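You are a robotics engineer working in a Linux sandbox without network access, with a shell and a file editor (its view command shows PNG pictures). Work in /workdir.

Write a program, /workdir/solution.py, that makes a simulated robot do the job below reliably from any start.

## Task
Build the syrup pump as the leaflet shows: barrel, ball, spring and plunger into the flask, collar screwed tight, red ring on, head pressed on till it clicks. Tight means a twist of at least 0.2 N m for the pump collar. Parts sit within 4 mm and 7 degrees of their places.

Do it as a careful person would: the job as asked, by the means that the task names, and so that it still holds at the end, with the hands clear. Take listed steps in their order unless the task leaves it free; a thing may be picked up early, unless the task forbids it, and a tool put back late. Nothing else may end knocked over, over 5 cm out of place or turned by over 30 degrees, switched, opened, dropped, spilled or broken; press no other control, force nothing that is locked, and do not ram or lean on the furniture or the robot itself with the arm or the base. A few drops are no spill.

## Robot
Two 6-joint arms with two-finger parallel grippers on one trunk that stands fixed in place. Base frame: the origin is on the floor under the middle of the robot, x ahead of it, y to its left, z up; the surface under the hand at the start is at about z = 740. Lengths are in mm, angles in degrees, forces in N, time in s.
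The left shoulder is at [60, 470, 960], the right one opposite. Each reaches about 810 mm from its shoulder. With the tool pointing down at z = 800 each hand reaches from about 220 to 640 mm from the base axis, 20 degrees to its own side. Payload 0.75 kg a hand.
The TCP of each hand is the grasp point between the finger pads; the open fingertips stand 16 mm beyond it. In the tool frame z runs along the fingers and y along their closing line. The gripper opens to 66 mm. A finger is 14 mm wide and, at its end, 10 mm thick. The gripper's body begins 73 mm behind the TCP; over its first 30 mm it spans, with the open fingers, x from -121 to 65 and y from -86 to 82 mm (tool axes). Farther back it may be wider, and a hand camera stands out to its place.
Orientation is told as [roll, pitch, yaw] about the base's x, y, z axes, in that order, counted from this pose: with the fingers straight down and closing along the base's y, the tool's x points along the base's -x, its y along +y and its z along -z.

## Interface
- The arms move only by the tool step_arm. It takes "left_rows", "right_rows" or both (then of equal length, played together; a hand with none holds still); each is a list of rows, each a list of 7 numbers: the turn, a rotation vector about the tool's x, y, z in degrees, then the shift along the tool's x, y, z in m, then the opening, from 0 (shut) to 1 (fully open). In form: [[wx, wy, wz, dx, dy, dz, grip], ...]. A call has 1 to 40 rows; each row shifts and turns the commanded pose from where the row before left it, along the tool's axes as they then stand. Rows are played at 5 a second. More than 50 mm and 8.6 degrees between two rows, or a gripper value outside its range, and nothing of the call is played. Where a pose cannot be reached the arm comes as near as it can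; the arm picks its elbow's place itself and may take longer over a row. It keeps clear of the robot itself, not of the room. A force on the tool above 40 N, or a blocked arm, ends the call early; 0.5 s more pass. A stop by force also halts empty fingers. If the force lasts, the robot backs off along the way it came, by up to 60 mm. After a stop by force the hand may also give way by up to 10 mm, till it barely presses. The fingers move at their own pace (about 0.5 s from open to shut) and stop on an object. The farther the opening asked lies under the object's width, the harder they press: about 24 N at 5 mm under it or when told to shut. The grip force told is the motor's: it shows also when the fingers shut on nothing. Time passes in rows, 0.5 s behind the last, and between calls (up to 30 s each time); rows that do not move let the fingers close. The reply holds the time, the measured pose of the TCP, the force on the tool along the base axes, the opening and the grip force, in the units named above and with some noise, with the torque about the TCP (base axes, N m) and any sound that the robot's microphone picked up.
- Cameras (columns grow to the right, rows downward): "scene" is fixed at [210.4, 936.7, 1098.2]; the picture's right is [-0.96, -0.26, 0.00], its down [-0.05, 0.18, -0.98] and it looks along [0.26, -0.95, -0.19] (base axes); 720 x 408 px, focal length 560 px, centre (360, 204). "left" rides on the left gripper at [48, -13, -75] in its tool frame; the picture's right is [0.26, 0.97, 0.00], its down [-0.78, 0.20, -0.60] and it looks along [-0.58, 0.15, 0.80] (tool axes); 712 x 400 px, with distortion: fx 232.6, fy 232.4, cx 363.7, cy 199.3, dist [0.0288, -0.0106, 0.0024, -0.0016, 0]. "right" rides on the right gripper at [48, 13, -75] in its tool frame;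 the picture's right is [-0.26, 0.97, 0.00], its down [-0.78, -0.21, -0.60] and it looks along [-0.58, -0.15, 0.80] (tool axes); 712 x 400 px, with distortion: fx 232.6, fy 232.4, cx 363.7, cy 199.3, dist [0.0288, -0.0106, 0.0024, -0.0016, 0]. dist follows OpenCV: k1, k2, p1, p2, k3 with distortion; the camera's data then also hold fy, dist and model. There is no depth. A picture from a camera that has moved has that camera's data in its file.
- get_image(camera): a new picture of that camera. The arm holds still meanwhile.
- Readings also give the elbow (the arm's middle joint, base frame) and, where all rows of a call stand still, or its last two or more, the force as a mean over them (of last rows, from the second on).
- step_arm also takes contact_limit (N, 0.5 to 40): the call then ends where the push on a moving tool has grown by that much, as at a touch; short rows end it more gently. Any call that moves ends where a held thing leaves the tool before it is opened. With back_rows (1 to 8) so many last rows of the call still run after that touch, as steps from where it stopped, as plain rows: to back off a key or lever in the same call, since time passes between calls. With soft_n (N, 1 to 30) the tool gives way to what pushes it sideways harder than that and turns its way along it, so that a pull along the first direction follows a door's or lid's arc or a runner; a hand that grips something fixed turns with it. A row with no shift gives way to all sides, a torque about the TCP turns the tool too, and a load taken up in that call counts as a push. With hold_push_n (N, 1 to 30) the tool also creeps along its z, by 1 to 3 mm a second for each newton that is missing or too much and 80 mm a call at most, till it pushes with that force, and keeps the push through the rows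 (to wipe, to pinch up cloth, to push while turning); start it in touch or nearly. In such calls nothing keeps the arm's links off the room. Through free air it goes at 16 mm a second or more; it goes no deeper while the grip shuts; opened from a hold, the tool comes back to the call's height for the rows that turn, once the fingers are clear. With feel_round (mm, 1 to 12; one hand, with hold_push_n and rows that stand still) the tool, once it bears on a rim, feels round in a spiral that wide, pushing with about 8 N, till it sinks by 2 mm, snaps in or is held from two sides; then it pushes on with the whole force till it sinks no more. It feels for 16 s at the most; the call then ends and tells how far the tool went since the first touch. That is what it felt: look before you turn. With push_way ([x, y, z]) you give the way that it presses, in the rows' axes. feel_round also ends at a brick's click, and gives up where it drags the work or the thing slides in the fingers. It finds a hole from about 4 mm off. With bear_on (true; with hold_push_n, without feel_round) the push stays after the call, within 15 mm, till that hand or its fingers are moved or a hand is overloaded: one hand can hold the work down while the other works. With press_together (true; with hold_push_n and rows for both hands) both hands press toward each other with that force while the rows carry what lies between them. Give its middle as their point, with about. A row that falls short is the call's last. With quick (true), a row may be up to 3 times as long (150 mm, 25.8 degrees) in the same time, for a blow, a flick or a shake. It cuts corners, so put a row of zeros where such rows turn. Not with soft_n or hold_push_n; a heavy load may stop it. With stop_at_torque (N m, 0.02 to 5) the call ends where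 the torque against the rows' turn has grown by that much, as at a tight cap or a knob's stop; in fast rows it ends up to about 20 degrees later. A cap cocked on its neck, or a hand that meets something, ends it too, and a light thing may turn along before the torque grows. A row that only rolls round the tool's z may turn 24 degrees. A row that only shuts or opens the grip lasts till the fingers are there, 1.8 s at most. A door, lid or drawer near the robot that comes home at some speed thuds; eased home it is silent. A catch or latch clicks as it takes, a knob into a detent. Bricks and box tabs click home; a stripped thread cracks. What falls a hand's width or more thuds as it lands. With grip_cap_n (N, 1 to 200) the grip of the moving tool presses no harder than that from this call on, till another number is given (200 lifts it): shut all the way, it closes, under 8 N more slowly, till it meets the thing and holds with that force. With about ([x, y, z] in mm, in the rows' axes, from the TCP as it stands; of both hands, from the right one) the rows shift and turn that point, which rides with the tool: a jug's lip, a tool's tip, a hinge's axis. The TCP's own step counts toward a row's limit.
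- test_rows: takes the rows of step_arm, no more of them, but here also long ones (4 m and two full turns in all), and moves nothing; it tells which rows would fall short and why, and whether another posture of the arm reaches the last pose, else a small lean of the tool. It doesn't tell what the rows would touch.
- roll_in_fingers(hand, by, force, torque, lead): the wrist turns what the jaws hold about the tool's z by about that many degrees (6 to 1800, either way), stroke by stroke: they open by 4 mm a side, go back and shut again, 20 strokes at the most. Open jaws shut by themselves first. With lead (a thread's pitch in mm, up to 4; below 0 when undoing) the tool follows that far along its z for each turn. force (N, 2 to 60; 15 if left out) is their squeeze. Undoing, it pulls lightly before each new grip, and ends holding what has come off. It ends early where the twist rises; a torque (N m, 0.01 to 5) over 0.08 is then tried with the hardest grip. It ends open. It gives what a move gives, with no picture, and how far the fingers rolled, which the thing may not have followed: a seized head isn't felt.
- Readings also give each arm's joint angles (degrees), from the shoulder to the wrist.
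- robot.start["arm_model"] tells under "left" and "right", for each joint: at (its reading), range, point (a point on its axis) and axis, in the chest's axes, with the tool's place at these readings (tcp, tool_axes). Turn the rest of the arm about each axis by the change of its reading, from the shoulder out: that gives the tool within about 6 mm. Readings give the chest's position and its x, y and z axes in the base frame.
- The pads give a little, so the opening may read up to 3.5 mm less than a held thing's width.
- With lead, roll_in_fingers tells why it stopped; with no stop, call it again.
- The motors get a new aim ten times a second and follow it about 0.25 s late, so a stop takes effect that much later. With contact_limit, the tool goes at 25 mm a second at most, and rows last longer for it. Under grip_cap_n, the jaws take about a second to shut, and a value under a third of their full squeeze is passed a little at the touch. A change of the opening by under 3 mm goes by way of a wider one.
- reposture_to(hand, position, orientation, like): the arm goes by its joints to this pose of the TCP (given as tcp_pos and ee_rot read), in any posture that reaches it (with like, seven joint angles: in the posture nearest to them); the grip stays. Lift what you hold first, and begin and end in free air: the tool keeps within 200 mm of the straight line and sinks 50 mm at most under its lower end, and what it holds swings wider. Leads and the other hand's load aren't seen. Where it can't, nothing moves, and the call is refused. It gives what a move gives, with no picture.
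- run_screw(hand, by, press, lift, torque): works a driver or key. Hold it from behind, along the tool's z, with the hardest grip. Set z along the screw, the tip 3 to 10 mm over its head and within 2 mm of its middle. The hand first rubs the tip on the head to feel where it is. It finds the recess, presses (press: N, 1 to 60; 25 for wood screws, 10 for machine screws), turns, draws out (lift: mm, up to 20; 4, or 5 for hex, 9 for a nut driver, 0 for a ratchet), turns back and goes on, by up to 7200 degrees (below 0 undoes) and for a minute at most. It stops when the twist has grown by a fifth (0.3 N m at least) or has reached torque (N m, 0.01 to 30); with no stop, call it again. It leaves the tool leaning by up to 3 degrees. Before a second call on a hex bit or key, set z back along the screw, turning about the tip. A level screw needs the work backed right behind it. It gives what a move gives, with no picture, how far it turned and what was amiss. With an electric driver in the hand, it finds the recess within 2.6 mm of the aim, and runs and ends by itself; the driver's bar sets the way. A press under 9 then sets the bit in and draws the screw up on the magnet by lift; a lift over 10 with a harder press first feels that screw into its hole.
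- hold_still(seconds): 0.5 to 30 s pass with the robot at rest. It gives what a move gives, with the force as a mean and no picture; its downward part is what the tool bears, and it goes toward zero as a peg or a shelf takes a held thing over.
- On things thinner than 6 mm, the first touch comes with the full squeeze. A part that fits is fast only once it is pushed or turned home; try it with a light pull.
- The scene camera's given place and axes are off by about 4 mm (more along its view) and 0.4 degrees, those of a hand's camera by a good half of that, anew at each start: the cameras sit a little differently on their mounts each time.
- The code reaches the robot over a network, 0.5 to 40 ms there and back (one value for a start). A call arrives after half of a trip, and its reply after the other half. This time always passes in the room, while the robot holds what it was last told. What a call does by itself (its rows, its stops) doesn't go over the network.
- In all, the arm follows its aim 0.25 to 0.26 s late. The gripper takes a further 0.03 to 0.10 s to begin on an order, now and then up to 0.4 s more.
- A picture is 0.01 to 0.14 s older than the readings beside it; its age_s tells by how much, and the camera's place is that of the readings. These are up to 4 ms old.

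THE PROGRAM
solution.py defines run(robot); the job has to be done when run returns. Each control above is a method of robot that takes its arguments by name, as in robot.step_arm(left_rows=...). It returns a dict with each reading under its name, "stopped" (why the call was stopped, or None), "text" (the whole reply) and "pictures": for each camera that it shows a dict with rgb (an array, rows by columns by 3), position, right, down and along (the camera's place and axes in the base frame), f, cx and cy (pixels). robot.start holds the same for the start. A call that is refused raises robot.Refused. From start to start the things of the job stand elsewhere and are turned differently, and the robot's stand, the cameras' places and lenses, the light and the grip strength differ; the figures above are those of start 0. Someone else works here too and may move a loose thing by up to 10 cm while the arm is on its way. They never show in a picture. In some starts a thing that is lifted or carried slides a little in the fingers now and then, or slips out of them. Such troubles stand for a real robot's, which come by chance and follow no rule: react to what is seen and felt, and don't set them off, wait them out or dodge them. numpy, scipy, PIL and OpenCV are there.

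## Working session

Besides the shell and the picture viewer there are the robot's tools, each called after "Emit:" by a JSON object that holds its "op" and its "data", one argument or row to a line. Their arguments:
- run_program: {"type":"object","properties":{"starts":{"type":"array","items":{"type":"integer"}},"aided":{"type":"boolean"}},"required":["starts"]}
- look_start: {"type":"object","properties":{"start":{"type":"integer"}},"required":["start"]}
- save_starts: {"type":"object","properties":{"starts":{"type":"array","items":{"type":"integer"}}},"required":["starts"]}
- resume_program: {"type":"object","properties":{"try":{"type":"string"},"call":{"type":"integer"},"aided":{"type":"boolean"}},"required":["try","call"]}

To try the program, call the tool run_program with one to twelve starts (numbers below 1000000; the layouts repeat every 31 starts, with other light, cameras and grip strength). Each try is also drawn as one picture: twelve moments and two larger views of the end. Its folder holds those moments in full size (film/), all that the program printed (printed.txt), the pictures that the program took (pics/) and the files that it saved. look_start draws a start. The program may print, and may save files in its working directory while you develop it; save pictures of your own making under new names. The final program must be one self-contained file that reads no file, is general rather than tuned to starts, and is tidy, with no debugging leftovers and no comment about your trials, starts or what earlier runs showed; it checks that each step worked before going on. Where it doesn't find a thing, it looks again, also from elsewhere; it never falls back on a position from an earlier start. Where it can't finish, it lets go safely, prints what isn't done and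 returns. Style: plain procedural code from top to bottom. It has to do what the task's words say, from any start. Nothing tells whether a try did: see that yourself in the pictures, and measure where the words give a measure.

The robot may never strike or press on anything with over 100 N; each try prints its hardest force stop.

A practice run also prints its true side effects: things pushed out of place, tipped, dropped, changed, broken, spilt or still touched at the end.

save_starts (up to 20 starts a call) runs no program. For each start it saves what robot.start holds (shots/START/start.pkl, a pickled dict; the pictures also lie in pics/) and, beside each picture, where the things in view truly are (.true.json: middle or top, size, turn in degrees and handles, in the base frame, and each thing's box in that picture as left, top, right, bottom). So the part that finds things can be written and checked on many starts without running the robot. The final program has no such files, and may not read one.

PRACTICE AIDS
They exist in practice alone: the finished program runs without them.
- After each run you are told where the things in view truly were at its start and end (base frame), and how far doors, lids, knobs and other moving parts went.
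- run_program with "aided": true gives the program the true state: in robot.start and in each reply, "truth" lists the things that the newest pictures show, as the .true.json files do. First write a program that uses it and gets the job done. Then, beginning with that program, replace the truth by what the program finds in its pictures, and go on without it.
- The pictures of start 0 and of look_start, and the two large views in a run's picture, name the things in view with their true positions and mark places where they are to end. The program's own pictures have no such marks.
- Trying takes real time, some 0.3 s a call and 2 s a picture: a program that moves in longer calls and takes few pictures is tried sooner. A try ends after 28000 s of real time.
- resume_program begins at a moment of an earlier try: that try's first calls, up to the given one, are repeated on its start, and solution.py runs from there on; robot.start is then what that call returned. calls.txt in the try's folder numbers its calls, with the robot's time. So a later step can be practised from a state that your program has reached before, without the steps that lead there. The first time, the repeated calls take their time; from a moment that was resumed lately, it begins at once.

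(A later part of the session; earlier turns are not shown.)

```bash
cd /workdir; cat src/65_find.py src/66_search.py
```

```text
# ---------------------------------------------------------------- finding things

SEARCH_CENTRE, SEARCH_REACH = np.array([485.0, -10.0, 0.0]), np.array([275.0, 440.0, 0.0])
CELL = 2.0

# The ways in which a part may lie: which of its own directions points down, and how many headings are tried.
RESTS = {"barrel": [((1, 0, -0.065), 48)], "ball": [((0, 0, -1), 1)],
         "spring": [((0, 0, -1), 1), ((1, 0, 0), 15)], "plunger": [((1, 0, 0.055), 36)],
         "collar": [((0, 0, -1), 1), ((0, 0, 1), 1), ((1, 0, 0), 9)], "ring": [((0, 0, -1), 1), ((1, 0, 0), 9)],
         "head": [((0, 0, -1), 24), ((0, 0, 1), 24), ((0.2, 0.96, -0.2), 24), ((0.2, -0.96, -0.2), 24)]}
LIKELY = 0.22


def on_sheet(across, up):
    return np.multiply.outer(across, [0, 1, 0]) + np.multiply.outer(up, LEAFLET_SLOPE)


def find_leaflet(views):
    """Finds the leaflet by its drawing of the pump from above, and its heading by its ruled lines."""
    x, y, _ = circle(20).T
    round_about = np.vstack([on_sheet(-y, x)] * 2)
    middle = on_sheet(-100, 56)
    disc = np.vstack([on_sheet(radius * x, radius * y) for radius in (31, 13.5)])
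    spot, shifts = np.array([620, 90, TABLE_Z + middle[2]]), shifts_within((180, 330, 0), 3)
    scores = np.concatenate([agreement(views, lambda view: (spot + disc, round_about), some, 2)
                             for some in np.array_split(shifts, 20)])
    if scores.max() < 0.22:
        return None
    across, up = np.meshgrid(np.arange(-190, 200, 10), [7, 16, 103, 190, 277, 308])
    points = np.vstack([disc + middle, on_sheet(across.ravel(), up.ravel())])
    tangents = np.vstack([round_about, on_sheet(np.ones(up.size), np.zeros(up.size))])
    spot, shifts, tries = spot + shifts[scores.argmax()], shifts_within((6, 6, 0), 2), []
    for angle in np.arange(-20, 21):
        pose = spot - about_z(angle) @ middle, about_z(angle)
        scores = agreement(views, lambda view: (carry(pose, points), tangents @ pose[1].T), shifts, 2)
        tries.append((scores.max(), moved(pose, shifts[scores.argmax()])))
    return best_of(tries)[0][1]


def upright_places(name, views, centre, reach):
    """The few places at which the pictures best show the edges of this thing standing upright."""
    found = []
    for tile in shifts_within(reach + 40, 80) + [*centre[:2], TABLE_Z]:
        score, shift = best_shift(views, solids_of(name, (tile, np.eye(3))), shifts_within((40, 40, 0), 5), 3.5)
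        found.append((score, tile + shift))
    return [place for _, place in best_of(found, 6)]


def find_flask(views, centre, reach):
    """The place at which the pictures show the flask, or None."""
    tries = []
    for place in upright_places("flask", views, centre, reach):
        score, shift = best_shift(views, solids_of("flask", (place, np.eye(3))), shifts_within((9, 9, 0), 1.5), 1.2)
        tries.append((score, place + shift))
    score, place = best_of(tries)[0]
    return place if score > 0.2 else None


def open_to_table(view, name):
    """1 where neither the fingers, the leaflet's drawings nor things other than this part are in the way."""
    mask = np.ones_like(free_of_fingers(view))
    sheet = on_sheet(*(grid.ravel() for grid in np.meshgrid(np.linspace(-210, 210, 9), np.linspace(22, 308, 7))))
    blot_out(mask, view, carry(STATE["leaflet"], sheet), view["pose"])
    blot_out_solids(mask, view, standing_solids(but=(name,)), view["pose"])
    return free_of_fingers(view) * (cv2.erode(mask, np.ones((9, 9))) if name == "spring" else mask)


def seen_from_above(name, views, picture_of, grid, share=0.5):
    """What the pictures agree on at each point of the grid, and how many of them show it."""
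    values, count = [], 0
    for view in views:
        pixels = project(view, grid)
        shown = sample(open_to_table(view, name), pixels) > 0.99
        values.append(np.where(shown[..., None], sample(picture_of(view), pixels).reshape(grid.shape[:-1] + (-1,)), 99))
        count = count + shown
    values = np.array(values)
    values.sort(0)
    rank = np.maximum(count - 1, 0)[None, ..., None] * share
    fused = sum(np.take_along_axis(values, near(rank).astype(int), 0)[0] for near in (np.floor, np.ceil)) / 2
    return np.where(count[..., None] > 0, fused, 1).astype(np.float32), count


def fine_pattern(view):
    """How strongly each spot of the picture is patterned in two directions."""
    across, down = (slope.mean(2) for slope in slopes_of(view))
    xx, yy, xy = (blur(product, 2.5) for product in (across * across, down * down, across * down))
    return np.sqrt(np.maximum((xx + yy) / 2 - np.hypot((xx - yy) / 2, xy), 0))


def clues(name, views, grid):
    """From 0 to 1, how much each point of the grid looks like this part."""
    taken = (leaflet_distance(grid.reshape(-1, 3)) < 0).reshape(grid.shape[:2]).astype(np.uint8)
    for solid in standing_solids(but=(name,)):
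        fill_hull(taken, (surface_points([solid], 4) - grid[0, 0])[:, 1::-1] / CELL, 1)
    if name == "spring":
        pattern, count = seen_from_above(name, views, fine_pattern, grid, 0.4)
        clue, taken = 1.6 * pattern[..., 0] / (pattern[..., 0] + 0.012) - 0.3, cv2.dilate(taken, np.ones((5, 5)))
    else:
        colours, count = seen_from_above(name, views, whitened, grid)
        red, green, blue = np.moveaxis(colours, -1, 0)
        if name == "ring":
            clue = ((red - green) / (red + green + 0.1) - 0.15) / 0.2
        elif name == "ball":
            clue = ((blue - red) / (blue + red + 0.1) - 0.2) / 0.2
        elif name in ("collar", "head"):
            clue = (0.42 - colours.max(-1)) / 0.12
        else:
            disc = cv2.getStructuringElement(cv2.MORPH_ELLIPSE, (17, 17))
            lighter = np.min([cv2.morphologyEx(blur(red + lift * (past_board_edge(grid) < 0), 0.8), cv2.MORPH_TOPHAT, disc)
                              for lift in (0, 0.38)], 0)
            clue = 1.4 * lighter / (lighter + 0.1) - 0.1
    return (np.clip(clue, 0, 1) * np.minimum(count / min(len(views), 2), 1) * (taken == 0)).astype(np.float32)


def footprint(name, pose):
    """A filter that answers to the part's shape from above."""
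    cells = np.round(carry(pose, SURFACE[name])[:, :2] / CELL).astype(int)
    half = abs(cells).max() + 6
    inside = np.zeros((2 * half + 1,) * 2, np.uint8)
    inside[tuple((cells + half).T)] = 1
    rim = cv2.dilate(inside, np.ones((11, 11))) - cv2.dilate(inside, np.ones((5, 5)))
    return (inside / inside.sum() - 0.6 * rim / rim.sum()).astype(np.float32)


def rests_of(name):
    return [resting(name, down, 360 * k / count) for down, count in RESTS[name] for k in range(count)]


def is_ruled_out(name, pose):
    """Whether two close looks have already missed the part at this place."""
    return sum(other == name and np.linalg.norm(place - middle_of(name, pose)) < 20 for other, place in STATE["ruled_out"]) > 1


def candidates(name, views, centre, reach):
    """Poses at which the part may lie, each after how well it answers to the clues."""
    grid = (shifts_within(reach, CELL) + [*centre[:2], 0]).reshape(2 * int(reach[0] / CELL) + 1, -1, 3)
    grid[..., 2] = floor_under(grid)
    found, maps = [], {}
    for pose in rests_of(name):
        height = 5 * round(middle_of(name, pose)[2] / 5)
        if height not in maps:
            maps[height] = clues(name, views, grid + height * UP)
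        answer = cv2.filter2D(maps[height], -1, footprint(name, pose), borderType=cv2.BORDER_CONSTANT)
        apart = int(HEIGHT[name] / 6) + 6
        for _ in range(4):
            i, j = np.unravel_index(answer.argmax(), answer.shape)
            found.append((float(answer[i, j]), moved(pose, grid[i, j])))
            answer[max(i - apart, 0):i + apart + 1, max(j - apart, 0):j + apart + 1] = -1
    kept = []
    for answer, pose in best_of(found, 400):
        alike = sum(np.linalg.norm(other[0] - pose[0]) < 25 and other[1][2] @ pose[1][2] > 0.9 for _, other in kept)
        if answer > 0.15 and alike < 2 and len(kept) < 60 and not is_ruled_out(name, pose):
            kept.append((answer, pose))
    if name == "plunger":
        kept += [(0.6, (np.r_[place[:2], floor_under(place)], np.eye(3)))
                 for place in upright_places(name, views, centre, reach)]
    return kept


def variations(name, pose):
    """Other ways in which the part may lie at the same place."""
    middle = middle_of(name, pose)
    poses = [moved(rest, np.r_[middle[:2], floor_under(middle)]) for rest in rests_of(name)]
    if abs(past_board_edge(middle)) < 25 and name not in ("ball", "spring"):
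        poses += [nudged(pose, np.r_[0, 0, 0, tilt * heading(angle)], HEIGHT[name] / 2)
                  for tilt in ((5,) if name == "barrel" else (18, 36)) for angle in range(0, 360, 45)]
    return poses


def clearest(name, pose, views, count=6):
    """The views that show most of the part."""
    points = carry(pose, SURFACE[name][::len(SURFACE[name]) // 40])
    shown = [sample(free_of_fingers(view), project(view, points)).sum() / np.linalg.norm(view["pose"][0] - pose[0])
             * (1 - 0.9 * hidden_by(solids_of("flask", STATE["things"]["flask"])[0], points, view["pose"][0]).mean())
             for view in views]
    return [views[k] for k in np.argsort(shown)[::-1][:count] if shown[k] > 0]


def likeness(name, pose, views, blockers):
    """How well the pictures bear out the part at this pose; over LIKELY they do."""
    score = best_shift(views, solids_of(name, pose), np.zeros((1, 3)), 1.2, blockers)[0]
    return 1.4 * score if name == "spring" else score


def along_coils(pose, views):
    """The pose of a spring that is seen from the side, slid along its axis to where the pictures are finely patterned."""
    heights, slides = np.arange(-45.0, 46), np.arange(-16, 17)
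    scores = -0.12 * len(views) * abs(slides)
    for view in views:
        pixels = project(view, carry(pose, np.outer(heights + 15, UP)))
        pattern = sample(fine_pattern(view), pixels)
        slant = np.radians(angle_between(pose[1][:, 2], view["pose"][0] - middle_of("spring", pose)))
        covered = abs(heights - slides[:, None]) < 17 + 7.6 / max(abs(np.tan(slant)), 0.5)
        scores = scores + covered @ ((pattern / (pattern + 0.012) - 0.37) * sample(free_of_fingers(view), pixels))
    return moved(pose, slides[scores.argmax()] * pose[1][:, 2])


def refine(name, pose, views):
    """Fits a loose part to the pictures. Returns its likeness and its pose."""
    blockers = in_front_of(name)
    if name == "spring":
        pose = along_coils(pose, views) if abs(pose[1][2, 2]) < 0.5 else pose
        pose = moved(pose, best_shift(views, solids_of(name, pose), shifts_within((2, 2, 1), 1), 1.2, blockers)[1])
        spread, reaches = [1, 1, 1, 0.5, 0.5, 6], (2, 1.5)
    else:
        spread, reaches = [5, 5, 3] + [0.01 if name == "ball" else 12] * 3, (4, 3, 3, 2, 1.5)
    x, _, _ = fit_pose(views, lambda x: solids_of(name, nudged(pose, x, HEIGHT[name] / 2)), spread, reaches, None, blockers, 0.6)
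    pose = nudged(pose, x, HEIGHT[name] / 2)
    return likeness(name, pose, views, blockers), pose


def best_fit(name, guesses, views, slack=6, sigma=2):
    """Tries guesses (credit, pose) against the pictures. Returns the best as (likeness + credit, credit, pose)."""
    blockers, tried = standing_solids(but=(name,)), []
    for credit, pose in guesses:
        chosen = clearest(name, pose, views)
        if chosen and gap_to(blockers[len(HOLDERS):], middle_of(name, pose)[None]) > 2:
            score, shift = best_shift(chosen, solids_of(name, pose), shifts_within((slack, slack, 2), 2), sigma, blockers)
            tried.append((score + credit, credit, moved(pose, shift), chosen))
    fits = [(-1, 0, None)]
    for _, credit, pose, chosen in best_of(tried, 4):
        score, pose = refine(name, pose, chosen)
        fits.append((score + credit, credit, pose))
    return best_of(fits)[0]


def find_part(name, views, centre, reach):
    """The pose at which the pictures show this part, or None."""
    guesses = [(0.3 * answer, pose) for answer, pose in candidates(name, views, centre, reach)]
    score, credit, pose = best_fit(name, guesses, views)
    if pose is not None:
        others = best_fit(name, [(credit, other) for other in variations(name, pose)], views, 8)
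        score, credit, pose = best_of([(score, credit, pose), others])[0]
    return pose if score > (0.26 if name == "spring" else 0.38) else None


# ---------------------------------------------------------------- looking round

LOOKOUTS = {"left": [[70, -3, 121, -42, 52, 99], [55, 32, 59, 8, 95, 40], [63, 36, 50, 0, 80, 60],
                     [54, 45, 39, -15, 71, 28], [42, 3, 110, 43, 49, -58], [2, 6, 107, 46, 63, -73],
                     [22, -2, 105, 8, 71, -84], [40, 5, 106, -27, 45, -24]],
            "right": [[60, -25, 134, -40, 62, 18], [36, 16, 91, 17, 52, 76], [57, 33, 63, -24, 82, 91],
                      [57, 51, 31, -25, 78, 61], [46, 41, 37, 3, 98, 7], [42, 29, 67, -16, 106, -69],
                      [25, 6, 109, 52, 41, -45], [22, 4, 107, 31, 39, -20]]}
OTHER_LOOKOUTS = ([7, -9, 0, 0, 0, 0], [-7, -9, 0, 0, 0, 0])


def tour(hand, offset):
    """Views of the table from the hand's lookouts, with this offset to the joints."""
    arm, views = STATE[hand], []
    if not arm["holds"]:
        set_grip(hand, 0)
    for q in np.add(LOOKOUTS[hand], offset, dtype=float):
        if is_clear(hand, [q], arm["width"], standing_solids(), load_of(hand), 15, 15):
            travel(hand, q)
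            views.append(look(hand))
    return views


def survey(offset):
    views = []
    for hand in HANDS:
        park(OTHER[hand])
        views += tour(hand, offset)
    park("right")
    return views


def views_round(place, radius, height):
    """Views of a place from those sides that the nearer arm can reach."""
    hand = min(HANDS, key=lambda hand: np.linalg.norm(place - shoulder(hand)))
    park(OTHER[hand])
    set_grip(hand, FULL_OPEN)
    inward = bearing(shoulder(hand) - place)
    views = [look_from(hand, place + radius * heading(inward + angle) + height * UP, place)
             for angle in (-150, -95, -35, 35, 95, 150)]
    return [view for view in views if view]


def on_floor(name, pose):
    """The pose made upright if it nearly is, and set on the floor if it is near to it."""
    axis = pose[1][:, 2]
    upright = UP if axis[2] > 0 else -UP
    if angle_between(axis, upright) < 7:
        pose = nudged(pose, np.r_[0, 0, 0, np.degrees(np.cross(axis, upright))], HEIGHT[name] / 2)
    gap = floor_distance(carry(pose, SURFACE[name])).min()
    return moved(pose, -gap * UP) if gap < 20 else pose


def first_look():
    """Calibrates arms and cameras, and finds the board, the leaflet, the flask and the parts."""
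    views, open_fingers = [], {hand: [make_view(hand, STATE[hand]["first picture"])] for hand in HANDS}
    for hand in HANDS:
        park(hand)
        renew_command(hand)
    for hand in HANDS:
        views += tour(hand, 0)
        for width in (30, FULL_OPEN):
            set_grip(hand, width)
            open_fingers[hand].append(look(hand))
        calibrate_mount(hand, open_fingers[hand])
        park(hand)
    for offset in (None,) + OTHER_LOOKOUTS:
        views += survey(offset) if offset else []
        if calibrate_joints(views):
            STATE["leaflet"], flask = find_leaflet(views), find_flask(views, SEARCH_CENTRE, SEARCH_REACH)
            if STATE["leaflet"] is not None and flask is not None:
                break
    else:
        raise Hopeless("the board, the leaflet or the flask is not to be seen")
    STATE["things"]["flask"] = flask, np.eye(3)
    for name in ("ring", "ball", "collar", "head", "barrel", "plunger", "spring"):
        pose = find_part(name, views, SEARCH_CENTRE, SEARCH_REACH)
        if pose is not None:
            STATE["things"][name] = on_floor(name, pose)


def search(name):
    """Looks for a part round the place where it was last, then all over the table, then behind the flask."""
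    near = np.array([135.0, 135.0, 0.0])
    for where in ("last place", 0, "flask", *OTHER_LOOKOUTS):
        if where == "last place" and name not in STATE["last place"]:
            continue
        if where in ("last place", "flask"):
            centre = STATE["last place"][name] if where == "last place" else STATE["things"]["flask"][0]
            centre = np.r_[centre[:2], TABLE_Z]
            views, reach = views_round(centre, 120, 250), near
        else:
            views, centre, reach = survey(where), SEARCH_CENTRE, SEARCH_REACH + [30, 60, 0]
        pose = find_part(name, views, centre, reach) if views else None
        if pose is not None:
            STATE["things"][name] = on_floor(name, pose)
            return
    raise Hopeless(f"the {name} is not to be found")


def lose_sight_of(name, place):
    STATE["things"].pop(name, None)
    STATE["last place"][name] = place


def shift_pump(shift):
    for name in ["flask"] + STATE["built"] + STATE["unchecked"]:
        if name in STATE["things"]:
            STATE["things"][name] = moved(STATE["things"][name], shift)


def sight_part(name, views):
    """Fits a loose part and its neighbours to close views. Returns the part's pose as these views have it."""
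    things = STATE["things"]
    guesses = [(0.03, things[name])] + [(0, pose) for pose in variations(name, things[name])]
    score, credit, pose = best_fit(name, guesses, views, 14, 3.5)
    if score - credit < LIKELY:
        STATE["ruled_out"].append((name, middle_of(name, things[name])))
        lose_sight_of(name, middle_of(name, things[name]))
        raise Trouble(f"the {name} is not where it was")
    things[name] = on_floor(name, pose)
    for other in set(things) - {name, "flask", *STATE["built"]}:
        if gap_to(solids_of(other, things[other]), carry(pose, SURFACE[name][::20]), 0, 50) < 50:
            score, _, fitted = best_fit(other, [(0, things[other])], views, 6, 3.5)
            if score > 1.5 * LIKELY:
                things[other] = on_floor(other, fitted)
    if gap_to(pump_solids(), carry(pose, SURFACE[name][::20]), 0, 50) < 50:
        score, shift = best_shift(views, pump_solids(), shifts_within((6, 6, 0), 1), 2, toll=0.005)
        if score > LIKELY:
            shift_pump(shift)
    return moved(things[name], middle_of(name, pose) - middle_of(name, things[name]))


def sight_load(hand, views):
    """Fits the held part's pose in the hand to these views."""
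    arm = STATE[hand]
    name, height = arm["holds"], arm["pinch"][0]
    own = [{**{key: view[key] for key in ("hand", "rgb", "width", "lens")}, "pose": camera_in_tool(hand), "load": [],
            "white": table_colour(view)} for view in views]
    start, slack, tries = arm["in_hand"], 10, []
    if name == "spring" and abs(start[1][2, 2]) < 0.7:
        start, slack = along_coils(start, own), 4
    for lean in (0,) if name in ("ball", "spring") else range(-54, 55, 3):
        pose = nudged(start, [0, 0, 0, 0, lean, 0], height)
        score, shift = best_shift(own, solids_of(name, pose), shifts_within((slack, 0, slack), 1), 2.5, toll=0.006)
        tries.append((score - 0.002 * abs(lean), moved(pose, shift)))
    pose = best_of(tries)[0][1]
    spread = {"ball": [1.5, 0.7, 1.5, 0.01, 0.01, 0.01], "spring": [0.2, 0.2, 0.2, 0.01, 0.01, 0.01]}.get(name, [1.5, 0.7, 1.5, 1, 3, 1])
    x = fit_pose(own, lambda x: solids_of(name, nudged(pose, x, height)), spread, (4, 3, 2, 1.5), looseness=0.1)[0]
    arm["in_hand"] = nudged(pose, x, height)
    for view in views:
        view["load"] = solids_of(name, arm["in_hand"])
        del view["free"]
    return likeness(name, arm["in_hand"], own, ())


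def sight_pump(views):
    """Moves the pump to where these views show its top, and finds how its stem leans. Returns whether they show it."""
    things = STATE["things"]
    loose = [solid for name in STATE["unchecked"] for solid in solids_of(name, things[name])]
    shift = best_shift(views, pump_solids(), shifts_within((14, 14, 4), 2), 3.5, loose, 0.002)[1]
    top = [(profile, moved(pose, shift)) for profile, pose in pump_solids(but=("flask",)) or pump_solids()]
    hiding = [(profile, moved(pose, shift)) for profile, pose in loose + pump_solids()[:bool(STATE["built"])]]
    x = fit_pose(views, lambda x: [(profile, moved(pose, x)) for profile, pose in top], [2, 2, 2], (5, 3, 2, 1.5, 1.5),
                 None, hiding, 0.1)[0]
    if best_shift(views, [(profile, moved(pose, x)) for profile, pose in top], np.zeros((1, 3)), 1.2, hiding)[0] < 0.16:
        return False
    shift_pump(shift + x)
    if "plunger" in STATE["built"] and "head" not in things.keys() & {*STATE["built"], *STATE["unchecked"]}:
        stem = things["plunger"]
        x = fit_pose(views, lambda x: solids_of("plunger", nudged(stem, np.r_[x, 0], 0)), [0.5, 0.5, 1, 2, 2],
                     (4, 3, 2, 1.5), None, in_front_of("plunger"), 0.1)[0]
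        things["plunger"] = nudged(stem, np.r_[x, 0], 0)
    return True


def look_at_pump(tool):
    """Has two looks at the pump from near this pose of the left hand; seeks the pump anew if it isn't there."""
    things = STATE["things"]
    wanted = [name for name in STATE["built"] + STATE["unchecked"] if name in things] or ["flask"]
    views = two_looks("left", tool, [solid for name in wanted for solid in solids_of(name, things[name])],
                      standing_solids(but=wanted))
    if STATE["left"]["holds"]:
        sight_load("left", views)
    if sight_pump(views):
        return views
    STATE["label"] = None
    for offset in OTHER_LOOKOUTS:
        place = find_flask(survey(offset), SEARCH_CENTRE, SEARCH_REACH)
        if place is not None:
            shift_pump(place - things["flask"][0])
            raise Trouble("the flask was not where it had been")
    raise Hopeless("the flask is not to be found")


def sight_on_pump(name, views):
    """Fits a part that should be on the pump. Returns whether the views show it, and its pose."""
    def fits(heights, reach):
        tries = []
        for guess in [on_pump(height, angle) for height in heights for angle in range(0, 360, 10 if name == "head" else 360)]:
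            score, shift = best_shift(views, solids_of(name, guess), shifts_within(reach, 1.5), 3, in_front_of(name), 0.002)
            tries.append((score, moved(guess, shift)))
        return [refine(name, pose, views) for _, pose in best_of(tries, 2)]

    higher = np.arange(135 if name == "spring" else SEAT[name] + 9, ENTRY[name] + 12, 24)
    seated = [] if name == "spring" else fits([SEAT[name], SEAT[name] + UNFASTENED.get(name, 1)], (3, 3, 2))
    score, pose = best_of([(1.2 * score, pose) for score, pose in seated] + fits(higher, (3, 3, 12)))[0]
    return score > 1.1 * LIKELY, pose


def bore_colours(view):
    """In a view straight down the barrel, the share of blue in its middle, and how light it is at the least round that."""
    barrel = solids_of("barrel", STATE["things"]["barrel"])
    shift = best_shift([view], barrel, shifts_within((4, 4, 0), 0.25), 1.2, in_front_of("barrel"))[1]
    rings = carry(moved(on_pump(90), shift), np.linspace(0.5, 9.5, 19)[:, None, None] * circle(36))
    red, _, blue = np.moveaxis(sample(blur(whitened(view), 0.5), project(view, rings)), -1, 0)
    grey = red[14:][(blue[14:] < 1.3 * red[14:] + 0.02) & (red[14:] > 0)]
    return (blue[:10] > 1.6 * red[:10] + 0.02).mean(), np.percentile(grey, 15) if len(grey) else 0


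def is_in_bore(name):
    """Looks down the barrel: the ball shows blue, and the spring's coils hide the dark floor round the ball."""
    mouth = on_pump(ENTRY[name])[0]
    for view in filter(None, (look_from("left", mouth + height * UP, mouth) for height in (110, 135, 160))):
        blue, floor = bore_colours(view)
        if name == "ball":
            STATE["bare floor"] = floor
        if blue > 0.15 and (name == "ball" or floor > 1.3 * STATE["bare floor"]):
            return True
    return False


def label_votes(view):
    """For each heading round the flask, how much this view speaks for (above 0) or against the label's brown band."""
    flask = STATE["things"]["flask"]
    flask = moved(flask, best_shift([view], solids_of("flask", flask), shifts_within((6, 6, 0), 0.5), 1.5, toll=0.004)[1])
    points = carry(flask, 47.5 * circle(360) + np.arange(68, 90, 3)[:, None, None] * UP)
    pixels = project(view, points)
    red, _, blue = np.moveaxis(sample(blur(whitened(view), 0.7), pixels), -1, 0)
    brown = np.clip((((red - blue) / (red + blue + 0.05)).max(0) - 0.17) / 0.08, -1, 1)
    facing = (unit(view["pose"][0] - points[3]) * circle(360)).sum(1)
    return brown * np.maximum(facing - 0.15, 0) * (sample(free_of_fingers(view), pixels) > 0.99).all(0)


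def find_label():
    """The heading of the flask's label."""
    middle = on_pump(78)[0]
    set_grip("left", FULL_OPEN)
    votes, side = np.zeros(360), bearing(shoulder("left") - middle)
    for _ in range(7):
        eyes = [middle + radius * heading(side + aside) + height * UP
                for aside in (0, 20, -20, 40, -40, 60, -60, 85, -85) for radius, height in ((170, 150), (130, 170), (100, 190))]
        view = next(filter(None, (look_from("left", eye, middle) for eye in eyes)), None)
        if view:
            votes += label_votes(view)
        within = 89 * ndimage.uniform_filter1d(votes, 89, mode="wrap")
        label = (within + 0.01 * ndimage.gaussian_filter1d(within, 30, mode="wrap")).argmax()
        if within[label] > 5 and abs(wrap(label - side)) < 15:
            return label
        side = label
    raise Trouble("the label is not to be seen")
```

```bash
cd /workdir; cat src/80_build.py; cat dev_wrap.py; cat devlib.py
```

```text
# ---------------------------------------------------------------- building the pump

ORDER = ("barrel", "ball", "spring", "plunger", "collar", "ring", "head")
PITCH = 4.0

# The narrow passes on a part's way down: the height on the part that leads, and the height on the pump that it meets.
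PASSES = {"barrel": ((0, 150), (64, 150)), "ball": (), "spring": ((0, 153),), "plunger": ((0, 153),),
          "collar": ((17, None), (0, 153)), "ring": ((0, None),), "head": ((0, None),)}
PROBES = np.vstack([np.zeros((2, 3)), 1.8 * circle(3)])


def centre_line(height):
    """The point at this height on the line that the next part has to follow."""
    point = on_pump(height)[0]
    if "plunger" not in STATE["built"]:
        return point
    foot, axes = STATE["things"]["plunger"]
    return foot + axes[:, 2] * (point[2] - foot[2]) / axes[2, 2]


def put_on(name, plan):
    """Lowers the part in the left hand into or onto the pump, and lets go of it there."""
    arm = STATE["left"]
    _, in_hand, angle, _ = plan
    hold_as("left", in_hand)
    park("right")
    look_at_pump(tool_for(on_pump(ENTRY[name] + 18, angle), in_hand))
    end = let_go_height(name, arm["in_hand"], arm["pinch"][1])
    if end is None or abs(lean_of(arm["in_hand"]) - lean_of(in_hand)) > 6 \
            or reachable("left", tool_for(on_pump(ENTRY[name] + 12, angle), arm["in_hand"])) is None:
        raise Trouble(f"the {name} has shifted in the fingers")
    aside = PROBES[STATE["probes"]]

    def lower(height, lead, step, offset=0.0):
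        """Brings the part's lower end to this height, with the point lead above it on the centre line."""
        tool = tool_for((centre_line(height + lead) + offset - lead * UP, about_z(angle)), arm["in_hand"])
        move_straight("left", tool, step)
        return tool

    def is_above(height):
        return chain(tool_pose("left"), arm["in_hand"])[0][2] > on_pump(max(height, LET_GO[name][1] + 3))[0][2]

    def gets_past(height, lead):
        """Lines the part up over a narrow pass and takes it through, at a second push if need be."""
        settle("left", lower(height + 3.5, lead, 3, aside), carry(arm["in_hand"], (0, 0, lead)), 0.6)
        for more in (0, 3):
            lower(max(height - 8, end) - more, lead, 1.5, aside)
            if not is_above(height - 4.4):
                return True
        return False

    travel("left", joints_for("left", *tool_for((centre_line(ENTRY[name] + 14), about_z(angle)), arm["in_hand"])))
    stem_top = STATE["things"]["plunger"][0][2] + HEIGHT["plunger"] - on_pump(0)[0][2] if "plunger" in STATE["built"] else 0
    passed = all(gets_past((height or stem_top) - lead, lead) for lead, height in PASSES[name])
    if passed:
        if name == "ball":
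            settle("left", lower(end + 2, 6, 3), middle_of(name, arm["in_hand"]), 0.8)
        lower(end, 0, 2.5)
        sight_load("left", [look("left")])
    if not passed or is_above(end + 5) or not grips("left", arm["pinch"][1]):
        STATE["probes"] += 1
        if grips("left", arm["pinch"][1]):
            rise = ENTRY[name] + 14 - (chain(tool_pose("left"), arm["in_hand"])[0] - on_pump(0)[0])[2]
            move_straight("left", moved(tool_pose("left"), rise * UP), 3)
        raise Trouble(f"the {name} did not go on")
    STATE["unchecked"] = [name]
    held = chain(tool_pose("left"), arm["in_hand"])
    let_go("left", on_pump(end, bearing(held[1][:, 0])) if name in UNFASTENED else on_pump(SEAT[name]))


def is_on(name):
    """Looks whether the part that was let go over the pump has got where it should. If not, notes where it is."""
    things, seat = STATE["things"], on_pump(SEAT[name])
    set_grip("left", FULL_OPEN)
    seen, pose = name in ("ball", "spring") and is_in_bore(name), seat
    if not seen and name != "ball":
        seen, pose = sight_on_pump(name, look_at_pump(moved(tool_pose("left"), 5 * UP)))
        seat = on_pump(SEAT[name])
    STATE["unchecked"] = []
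    if not seen:
        lose_sight_of(name, seat[0])
        return False
    high = pose[0][2] - seat[0][2]
    if -4 < high < UNFASTENED.get(name, 0) + 4.5 and np.linalg.norm((pose[0] - seat[0])[:2]) < 4 \
            and angle_between(pose[1][:, 2], UP) < 7:
        things[name] = on_pump(SEAT[name] + high * (name in UNFASTENED), bearing(pose[1][:, 0]))
        return True
    things[name] = pose
    return False


def add_part(name):
    """Gets the part onto the pump, starting over from wherever a mishap leaves it."""
    detour = 6.0
    for _ in range(24):
        try:
            hand = next((hand for hand in HANDS if STATE[hand]["holds"]), None)
            plan = hand == "left" and STATE["probes"] < len(PROBES) \
                and way_onto_pump(name, STATE[hand]["in_hand"], STATE[hand]["pinch"][1], 2)
            if plan:
                put_on(name, plan)
            elif hand:
                put_down(hand)
                detour += 6
            elif STATE["unchecked"]:
                if is_on(name):
                    STATE["built"].append(name)
                    if name in ("ball", "spring"):
                        del STATE["things"][name]
                    return
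                print(f"the {name} is not in its place")
            elif name in STATE["things"]:
                STATE["probes"] = 0
                take(name, detour)
            else:
                search(name)
        except Trouble as trouble:
            print(trouble)
            regain()
    raise Hopeless(f"the {name} could not be put on")


def plan_stroke(name, wanted):
    """The best stroke that turns a part on the pump toward the angle wanted: the tool's first pose and the angle."""
    pose, way = STATE["things"][name], 1 if wanted > 0 else -1
    pinched, steps = pose[0] + {"collar": 14, "head": 22}[name] * UP, int(np.ceil(abs(wanted) / 10))
    strokes = []
    for lean in (0, 7, -7, 14, -14, 24, -24):
        frames = [about_z(way * angle) @ about_y(180 - lean) for angle in range(0, 360, 10)]
        tools = [(pinched - 9 * axes[:, 2], axes) for axes in frames]
        postures = [reachable("left", tool, 3) for tool in tools] * 2
        for first in range(36):
            if postures[first] is None or name == "head" and abs(frames[first][:, 1] @ pose[1][:, 0]) > 0.6:
                continue
            last = first
            while last - first < steps and postures[last + 1] is not None and abs(postures[last + 1] - postures[last]).max() < 30:
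                last += 1
            cost = 10 * (1 - (last - first) / max(steps, 1)) + abs(lean) / 5 + posture_cost(postures[first]) / 3
            strokes.append((cost, tools[first], postures[first:last + 1]))
    for _, tool, path in cheapest_first(strokes)[:30]:
        if is_clear("left", path[::3], FULL_OPEN, standing_solids(but=(name,)), None, 2, 2) \
                and way_out("left", tool, FULL_OPEN, standing_solids())[0] > 2:
            return tool, way * min(abs(wanted), 10 * (len(path) - 1))
    raise Trouble(f"the {name} is out of reach for turning")


def sight_for_turning(name, wanted):
    """Looks at the part on the pump from where the hand will grip it. Returns how high it is above its seat."""
    tool = plan_stroke(name, wanted)[0]
    park("right")
    set_grip("left", FULL_OPEN)
    STATE["built"].remove(name)
    STATE["unchecked"] = [name]
    try:
        seen, pose = sight_on_pump(name, look_at_pump(moved(tool, way_out("left", tool, FULL_OPEN, standing_solids())[1])))
    finally:
        STATE["built"].append(name)
        STATE["unchecked"] = []
    if not seen:
        raise Trouble(f"the {name} is not to be seen on the pump")
    STATE["things"][name] = middle_of(name, pose) - HEIGHT[name] / 2 * UP, about_z(bearing(pose[1][:, 0]))
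    return STATE["things"][name][0][2] - on_pump(SEAT[name])[0][2]


def grip_for_turning(name, tool):
    reach_in("left", tool, FULL_OPEN)
    set_grip("left", 0)
    if not grips("left", PINCHES[name][0][1]):
        set_grip("left", FULL_OPEN)
        raise Trouble(f"the fingers missed the {name}")


def release():
    play("left", [bearing_down("left", STATE["left"]["q"], 0)])
    set_grip("left", FULL_OPEN)
    back_off("left")


def turn_on_pump(name, wanted):
    """Grips a part on the pump and turns it toward the angle wanted. Returns whether it got there in this stroke."""
    tool, angle = plan_stroke(name, wanted)
    grip_for_turning(name, tool)
    tool, pose = tool_pose("left"), STATE["things"][name]
    path = [spun(tool, pose[0], a) for a in np.linspace(0, angle, int(abs(angle) / 6) + 2)[1:]]
    if follow("left", [joints_for("left", *tool) for tool in path]):
        raise Trouble(f"the hand was stopped while it turned the {name}")
    STATE["things"][name] = spun(pose, pose[0], angle)
    return angle == wanted


def screw_stroke(press, idle):
    """Turns the collar on by one stroke. Returns the twist that it took beyond the idle torque at the hardest."""
    tool, span = plan_stroke("collar", -330)
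    grip_for_turning("collar", tool)
    tool = np.r_[tool[0][:2], tool_pose("left")[0][2]], tool[1]
    angle, twists = 0, [0.0] * 4
    while angle >= span and twists[-1] < 0.36 and min(twists[-3:]) < 0.28 and min(twists[-6:]) < 0.14:
        pose = moved(spun(tool, STATE["things"]["collar"][0], angle), PITCH * angle / 360 * UP)
        if play("left", [bearing_down("left", joints_for("left", *pose), press)] * (1 if angle else 2)):
            raise Trouble("the hand was stopped while it turned the collar")
        torque = STATE["reply"]["left_torque"][2]
        if angle and len(idle) < 25:
            idle.append(torque)
        twists.append(torque - np.median(idle) if len(idle) > 5 else 0)
        angle -= 3 if twists[-1] > 0.09 else 10
    release()
    return max(twists)


def tighten():
    """Screws the collar down till it is on its seat and has taken a firm twist."""
    idle, twist, press = [], 0.0, 6.0
    for _ in range(24):
        try:
            high = sight_for_turning("collar", -330)
            if twist > 0.26 and high < 2.5:
                return
            if twist > 0.26:
                print("the collar binds above its seat")
                turn_on_pump("collar", 120)
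                release()
                twist = 0.0
            else:
                press = min(press + 3 * (twist > 0.12), 15)
                twist = screw_stroke(press, idle)
        except Trouble as trouble:
            print(trouble)
            regain()
    raise Hopeless("the collar could not be screwed tight")


def press_home():
    """Presses the gripped head down, harder and harder, till it clicks."""
    tool = tool_pose("left")
    for force in range(4, 23, 3):
        here = np.r_[tool[0][:2], tool_pose("left")[0][2]], tool[1]
        if play("left", [bearing_down("left", joints_for("left", *here), force)] * 2):
            raise Trouble("the hand was stopped while it pressed the head")
        if STATE["reply"].get("heard"):
            play("left", [bearing_down("left", STATE["left"]["q"], force)] * 2)
            return True
    return False


def finish_head():
    """Turns the spout over the label and presses the head on till it clicks."""
    presses, clicked, STATE["label"] = 0, False, None
    for _ in range(12):
        try:
            if STATE["label"] is None:
                STATE["label"] = find_label()
            high = sight_for_turning("head", wrap(STATE["label"] - bearing(STATE["things"]["head"][1][:, 0])))
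            off = wrap(STATE["label"] - bearing(STATE["things"]["head"][1][:, 0]))
            if abs(off) < 3.5 and high < 2 and (clicked or presses > 1):
                return
            if turn_on_pump("head", off) and not (clicked and high < 2):
                clicked, presses = press_home() or clicked, presses + 1
            release()
        except Trouble as trouble:
            print(trouble)
            regain()
    raise Hopeless("the head could not be pressed home with its spout over the label")


def stand_down():
    """Sets down what is still held and takes both hands clear."""
    for hand in HANDS:
        for _ in range(3):
            try:
                if STATE[hand]["holds"]:
                    put_down(hand)
                travel(hand, REST)
                break
            except Trouble as trouble:
                print(trouble)
                regain()


def run(robot):
    begin(robot)
    done = []
    try:
        first_look()
        for name in ORDER:
            add_part(name)
            if name == "collar":
                tighten()
            if name == "head":
                finish_head()
            done.append(name)
            print(f"the {name} is in place")
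    except (Trouble, Hopeless, robot.Refused) as trouble:
        print(f"Not done: {', '.join(name for name in ORDER if name not in done)}, because {trouble}")
        regain()
    stand_down()

# ---- development only
import pickle as _pickle, traceback as _tb, time as _time, copy as _copy
class _Rec:
    def __init__(s,r): s.r=r; s.start=r.start; s.Refused=r.Refused; s.log=[]; s.n=0; s.t=0; s._put('start',{},r.start)
    def _put(s,name,kw,rep):
        s.t=rep.get('time',s.t)
        d={k:v for k,v in rep.items() if k!='pictures'}; d['pictures']={c:{k:v for k,v in p.items() if k!='rgb'} for c,p in (rep.get('pictures') or {}).items()}
        s.log.append(dict(n=s.n,name=name,kw=kw,rep=d,cal={h:{k:np.copy(v) for k,v in STATE[h].items() if k in('offsets','flex','mount','command','q','width')} for h in HANDS if h in STATE}))
        if rep.get('heard') or rep.get('stopped'): _say('!!',name,rep.get('heard'),rep.get('stopped'))
    def __getattr__(s,name):
        def f(**kw):
            s.n+=1; rep=getattr(s.r,name)(**kw); s._put(name,kw,rep); return rep
        return f
NOTES=[]; SNAPS=[]; _R=[]
def _say(*a):
    if _R:
        with open('dev.txt','a') as f: _print(f'[{_R[0].n} {_R[0].t:.0f}s]',*a,file=f)
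import builtins as _b
_print=_b.print
def print(*a):
    _print(*a)
    with open('dev.txt','a') as f: _print(*a,file=f)
def truth(name):
    for e in _R[0].log[::-1]:
        for t in e['rep'].get('truth') or []:
            if name==t['name'].split()[-1]: return t
def _tr(name):
    t,f=truth(name),truth('flask')
    if not t or not f: return ''
    d=np.array(t['centre'],float)-f['centre']+[0,0,75]
    if name=='head': d-=19.5*heading(t['yaw']-90)
    return f"<true d{d[:2]} low {d[2]-HEIGHT[name]/2:.1f} tilt {t['tilt']} relyaw {wrap(t['yaw']-f['yaw']):.0f}>"
def _inh(h,n):
    t=truth(n)
    if not t: return ''
    P=chain(tool_pose(h),STATE[h]['in_hand']); c=carry(P,[19.5*(n=='head'),0,HEIGHT[n]/2])
    return f"<err {(c-t['centre']).round(1)} tilt {angle_between(P[1][:,2],UP):.0f}/{t['tilt']}>"
def _snap(tag):
    s={k:_copy.deepcopy(v) for k,v in STATE.items() if k not in('robot','reply','left','right')}
    for h in HANDS: s[h]={k:_copy.deepcopy(v) for k,v in STATE[h].items() if k!='first picture'}
    SNAPS.append((_R[0].n,tag,s))
def _note(tag,views,solids):
    for v in views: NOTES.append((tag,v.get('n'),v['pose'],solids))
def _hook(name,before=None,after=None):
    f=globals()[name]
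    def g(*a,**k):
        c=before(*a,**k) if before else None
        r=f(*a,**k)
        if after: after(r,c,*a,**k)
        return r
    globals()[name]=g
def _p(name,pose): return f"{middle_of(name,pose)} ax{pose[1][:,2]}"
def _hooks():
    T=lambda: STATE['things']
    _hook('look',None,lambda r,c,h: r.update(n=_R[0].n))
    _hook('first_look',None,lambda r,c: _say('found',{n:middle_of(n,p).round().tolist() for n,p in T().items()}))
    _hook('add_part',lambda n:(_snap('add '+n),_say('== add',n)))
    _hook('tighten',lambda:(_snap('tighten'),_say('== tighten')))
    _hook('finish_head',lambda:(_snap('finish'),_say('== finish head')))
    _hook('search',lambda n:(_snap('search '+n),_say('search',n)),lambda r,c,n:_say('  ->',_p(n,T()[n])))
    _hook('take',lambda n,d:_snap('take '+n),lambda r,c,n,d:_say('took',n,[(h,STATE[h]['width'],STATE['reply'][h+'_gripper_force']) for h in HANDS if STATE[h]['holds']]))
    _hook('choose_grip',None,lambda g,c,n,p,d,like=None: like and _say('grip',g and f"{g['hand']} cost {g['cost']:.1f} gap {g['gap']:.1f} pinch {g['pinch']} tilt {angle_between(g['tool'][1][:,2],-UP):.0f}"))
    _hook('sight_part',lambda n,V:(_snap('sight '+n),T()[n])[1],lambda r,c,n,V:(_note('part '+n,V,solids_of(n,r)),_say('sight',n,'moved',middle_of(n,r)-middle_of(n,c),'ax',r[1][:,2],'like %.2f'%likeness(n,r,V,standing_solids(but=(n,))))))
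    def ld(r,c,h,V):
        a=STATE[h]; n=a['holds']; _say('load',n,'like %.2f'%r,'d',carry(a['in_hand'],(0,0,a['pinch'][0]))-carry(c,(0,0,a['pinch'][0])),'lean %.1f>%.1f'%(lean_of(c),lean_of(a['in_hand'])),'y %.1f'%np.degrees(a['in_hand'][1][1,2]),'w',a['width'],_inh(h,n))
        _note('load '+n,V[-1:],solids_of(n,chain(true_pose(h,V[-1]['q']),a['in_hand'])))
    _hook('sight_load',lambda h,V:STATE[h]['in_hand'],ld)
    _hook('sight_pump',lambda V:(_snap('pump'),T()['flask'][0])[1],lambda r,c,V:(_note('pump',V,pump_solids()),_say('pump',r,'d',T()['flask'][0]-c,'like %.2f'%best_shift(V,pump_solids(but=('flask',)) or pump_solids(),np.zeros((1,3)),1.2,[s for n in STATE['unchecked']+['flask']*bool(STATE['built']) for s in solids_of(n,T()[n])])[0],T()['plunger'][1][:,2] if 'plunger' in STATE['built'] else '')))
    _hook('sight_on_pump',None,lambda r,c,n,V:(_note('on '+n,V,solids_of(n,r[1])),_say('on pump',n,r[0],'at',r[1][0]-T()['flask'][0],'tilt %.1f'%angle_between(r[1][1][:,2],UP),'yaw %.1f'%bearing(r[1][1][:,0]),'like %.2f'%likeness(n,r[1],V,standing_solids(but=(n,))),_tr(n))))
    _hook('bore_colours',None,lambda r,c,v:(_note('bore '+STATE['unchecked'][0],[v],solids_of('barrel',T()['barrel'])),_say('bore',np.array(r))))
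    _hook('is_in_bore',None,lambda r,c,n:_say('in bore',n,r,_tr(n)))
    _hook('choose_shove',None,lambda r,c,n,d:_say('SHOVE',n,r[0],r[2],'tilt %.0f'%angle_between(r[1][1][:,2],-UP)))
    _hook('put_on',lambda n,p:(_snap('put '+n),_say('put on',n,'lean %.0f'%lean_of(p[1]),'angle',p[2],'end',p[3])))
    _hook('put_down',lambda h:(_snap('down'),_say('put down',h)))
    _hook('let_go',lambda h,p:_say('let go',STATE[h]['holds'],'held at',middle_of(STATE[h]['holds'],chain(tool_pose(h),STATE[h]['in_hand']))-middle_of(STATE[h]['holds'],p),'F',STATE['reply'][h+'_ft_force']))
    _hook('settle',None,lambda r,c,*a,**k: (np.hypot(*r[:2])>1.3 or abs(r[2])>3) and _say('settle left',r))
    _hook('screw_stroke',lambda *a:_R[0].n,lambda r,c,*a:_say('stroke twist',r,'tq',' '.join('%d'%round(100*e['rep']['left_torque'][2]) for e in _R[0].log[c:] if 'left_rows' in e['kw'] and e['kw']['left_rows'][0][6]==0),'grip',max(e['rep'].get('left_gripper_force',0) for e in _R[0].log[c:])))
    _hook('find_label',None,lambda r,c:_say('label',r,'true',truth('flask') and wrap(truth('flask')['yaw']-90)))
    _hook('press_home',None,lambda r,c:_say('pressed',r,STATE['reply']['left_ft_force']))
    _hook('regain',lambda:_say('regain'))
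_run=run
def run(robot):
    np.set_printoptions(precision=2,suppress=True,linewidth=200)
    open('dev.txt','w').close(); r=_Rec(robot); _R[:]=[r]; NOTES.clear(); SNAPS.clear(); t=_time.process_time()
    if not globals().get('_HOOKED'): _hooks(); globals()['_HOOKED']=True
    try: (globals().get('_resume') or _run)(r)
    except Exception: print(_tb.format_exc())
    finally:
        _say('END cpu %.0f'%(_time.process_time()-t))
        _pickle.dump(dict(log=r.log,notes=NOTES,snaps=SNAPS),open('log.pkl','wb'))
import glob, pickle, os, sys
for _f in sorted(glob.glob('/workdir/src/*.py')): exec(compile(open(_f).read(),_f,'exec'))
np.set_printoptions(precision=2,suppress=True,linewidth=200)
def load(run):
    d=pickle.load(open(f'/workdir/runs/{run}/log.pkl','rb'))
    fs=sorted((int(os.path.basename(f).split('_')[0]),f) for f in glob.glob(f'/workdir/runs/{run}/pics/*.png')); first=fs[0][0] if fs and len(fs)==sum(len(e['rep']['pictures']) for e in d['log']) and d['log'][0]['rep']['pictures'] else -1
    it=iter([f for n,f in fs if n!=first])
    for e in d['log']:
        e['files']={h:(f'/workdir/runs/{run}/pics/{first:03d}_{h}.png' if e['n']==0 else next(it,None)) for h in e['rep']['pictures']}
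    return d['log'],d['notes']
def getpic(run,e,h):
    p=dict(e['rep']['pictures'][h]); p['rgb']=cv2.imread(e['files'][h])[...,::-1].copy(); return p
def reset():
    STATE.clear(); STATE.update({'things':{},'built':[],'ruled_out':[],'unchecked':[],'last place':{},'leaflet':None,'board':np.zeros(3)})
    for h in HANDS: STATE[h]={"offsets": np.zeros(6), "flex": np.zeros(6), "mount": np.zeros(6), "grip": 66.0,"holds":None,"lost":False}
def views_of(run,only=None,cal=False):
    L,_=load(run); reset(); out=[]
    for e in L:
        if 'left_tcp_pos' in e['rep']: take_reply(e['rep'])
        for h in e['rep']['pictures']:
            if h in HANDS and (only is None or e['n'] in only):
                if cal and e['cal']:
                    for g in HANDS: STATE[g].update({k:e['cal'][g][k] for k in('offsets','flex','mount')})
                v=make_view(h,getpic(run,e,h)); v['n']=e['n']; out.append(v)
    return out
def truths(run):
    T={}
    for e in load(run)[0]:
        for t in e['rep'].get('truth') or []: T[t['name'].split()[-1]]=t
    return T
def show(ims,cols,path='/workdir/tmp/a.png',gamma=.75):
    ims=[np.dstack([i]*3) if i.ndim==2 else i for i in ims]; H=max(i.shape[0] for i in ims); W=max(i.shape[1] for i in ims)
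    ims=[np.pad(i,((0,H-i.shape[0]),(0,W-i.shape[1]),(0,0))) for i in ims]
    while len(ims)%cols: ims.append(np.zeros_like(ims[0]))
    a=np.vstack([np.hstack(ims[k:k+cols]) for k in range(0,len(ims),cols)])
    cv2.imwrite(path,(255*(np.clip(a,0,255)/255.)**gamma).astype(np.uint8)[...,::-1])
def calibrated(run):
    V=views_of(run,only=range(50))
    for h in HANDS: calibrate_mount(h,[v for v in V if v['hand']==h and v['width']>20])
    V=V[2:]
    for v in V: v['pose']=camera_pose(v['hand'],v['q'])
    m=calibrate_joints(V); return V,m
def overlay(v,solids,size=None,zoom=None,blockers=(),centre=None,out=400,text=''):
    pts,_=edges_seen(v,solids,blockers); allp=project(v,surface_points(solids,8))
    u=np.round((allp.min(0)+allp.max(0))/2 if centre is None else project(v,centre)); s=int(size or min(np.ptp(allp,axis=0).max()*1.2+14,400)); z=out/s
    im=cv2.warpAffine(whitened(v)*200,np.array([[z,0,out/2-z*u[0]],[0,z,out/2-z*u[1]]]),(out,out),flags=cv2.INTER_CUBIC)
    for q in project(v,pts): cv2.circle(im,tuple(np.round(((q-u)*z+out/2)*8).astype(int).tolist()),6,(0,255,0),-1,shift=3)
    im=im[::-1,::-1].copy(); cv2.putText(im,f"{v.get('n','')} {text}",(3,14),0,.5,(255,255,0),1); return im
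def run_of(st): return os.path.basename(sorted(glob.glob(f'/workdir/runs/*_start{st}'))[-1])
def x_pose(t,B=None,b=None):
    name=t['name'].split()[-1]; c=np.array(t['centre'],float); d=0
    if b is not None:
        d=B[2]-wrap(b['yaw']+90); c=np.r_[B[:2],0]+about_z(d)@(c-[*b['centre'][:2],0])
    if name=='leaflet': return np.r_[c[:2],740]-101*heading(t['yaw']+90+d),about_z(t['yaw']+90+d)
    R=about_z(t['yaw']-90+d)@about_y(t['tilt'] if name!='ball' else 0)
    return c-R@[19.5*(name=='head'),0,HEIGHT[name]/2],R
def survey_data(st):
    """calibrated survey views and true poses in the believed frame"""
    f=f'/workdir/tmp/ds/{st}.pkl'; run=os.path.basename(sorted(glob.glob(f'/workdir/runs/*_start{st}'))[0])
    if not os.path.exists(f):
        V,m=calibrated(run); os.makedirs('/workdir/tmp/ds',exist_ok=True)
        pickle.dump({k:v for k,v in STATE.items() if k!='reply'},open(f,'wb'))
    V=views_of(run,only=range(50))[2:]; STATE.update(pickle.load(open(f,'rb'))); [STATE[h].update(holds=None,lost=False) for h in HANDS]
    for v in V: v['pose']=camera_pose(v['hand'],v['q'])
    T=truths(run); STATE['things']={}
    return V,{n:x_pose(T[n],STATE['board'],T['board']) for n in T if n in SHAPES or n=='leaflet'}
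def restore(run,n,tag=None):
    """STATE as at the last snapshot up to call n, with the arms as at call n"""
    d=pickle.load(open(f'/workdir/runs/{run}/log.pkl','rb')); L,_=load(run)
    s=[s for s in d['snaps'] if s[0]<=n and (tag is None or s[1]==tag)][-1]; STATE.clear(); STATE.update(s[2])
    for h in HANDS: STATE[h]['first picture']=getpic(run,L[0],h)
    take_reply([e for e in L if e['n']<=n and 'left_tcp_pos' in e['rep']][-1]['rep']); return s[:2]
```

```bash
cd /workdir; ls runs | tail -15; ls runs/029_start92 runs/029_start92/pics 2>/dev/null | head -30; df -h /workdir | tail -1; cat runs/029_start92/dev.txt | head -60; cat tmp/calls.py
```

```text
028_start7
028_start8
028_start9
029_start62
029_start72
029_start74
029_start76
029_start79
029_start80
029_start85
029_start86
029_start87
029_start89
029_start91
029_start92
runs/029_start92:
calls.txt
dev.txt
film.png
log.pkl
printed.txt
solution.py
/dev/vda        252G  1.8G   80G   3% /
[50 64s] found {'flask': [510.0, 216.0, 815.0], 'ring': [589.0, 227.0, 747.0], 'ball': [496.0, -80.0, 754.0], 'collar': [514.0, -4.0, 758.0], 'head': [475.0, -262.0, 755.0], 'barrel': [486.0, 116.0, 752.0], 'plunger': [630.0, -74.0, 785.0], 'spring': [468.0, -183.0, 763.0]}
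[50 64s] == add barrel
[55 104s] sight barrel moved [-0.48 -0.58  0.06] ax [0.97 0.23 0.06] like 0.43
[55 104s] grip left cost 11.4 gap 15.1 pinch (48, 8) tilt 10
[62 117s] load barrel like 0.26 d [ 0.75 -0.05 -0.84] lean 96.3>95.6 y 0.1 w 6.7 <err [0.6 2.5 1.4] tilt 85/86>
[62 117s] took barrel [('left', 6.7, 24.6)]
[62 117s] put down left
[65 126s] load barrel like 0.49 d [ 0.19  0.1  -0.46] lean 95.6>95.0 y -0.3 w 6.7 <err [-0.   1.6  1.9] tilt 86/87>
[70 132s] let go barrel held at [ 0.67 -1.36  0.77] F [1.9, -2.1, 0.8]
[71 134s] !! step_arm thud, thud None
the barrel is not where it was
[77 142s] regain
[77 142s] search barrel
Not done: barrel, ball, spring, plunger, collar, ring, head, because the barrel is not to be found
[221 384s] regain
[225 396s] END cpu 106
from devlib import *
run=sys.argv[1]; L,N=load(run); a=int(sys.argv[2]) if len(sys.argv)>2 else 0; b=int(sys.argv[3]) if len(sys.argv)>3 else 10**6; nm=sys.argv[4].split(',') if len(sys.argv)>4 else []
for e in L:
    r=e['rep']
    if not a<=e['n']<=b or 'left_tcp_pos' not in r: continue
    h='right' if 'right_rows' in e['kw'] or e['kw'].get('hand')=='right' or e['kw'].get('camera')=='right' else 'left'
    txt=' | '.join(l for l in r['text'].split('\n') if not l.startswith(('left_','right_','chest','time','left joints','right joints')))[:200]
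    T={t['name'].split()[-1]:t for t in r.get('truth') or []}
    print(e['n'],e['name'][:6],h[0],len(e['kw'].get(h+'_rows',[])),'t%.0f'%r['time'],np.array(r[h+'_tcp_pos']),np.delete(r[h+'_joint angles'],2),'w',r[h+'_grip_width'],'F',r[h+'_ft_force'],[(n,T[n]['centre'],T[n]['tilt']) for n in nm if n in T] or '',txt if e['name']!='get_image' else '')
```

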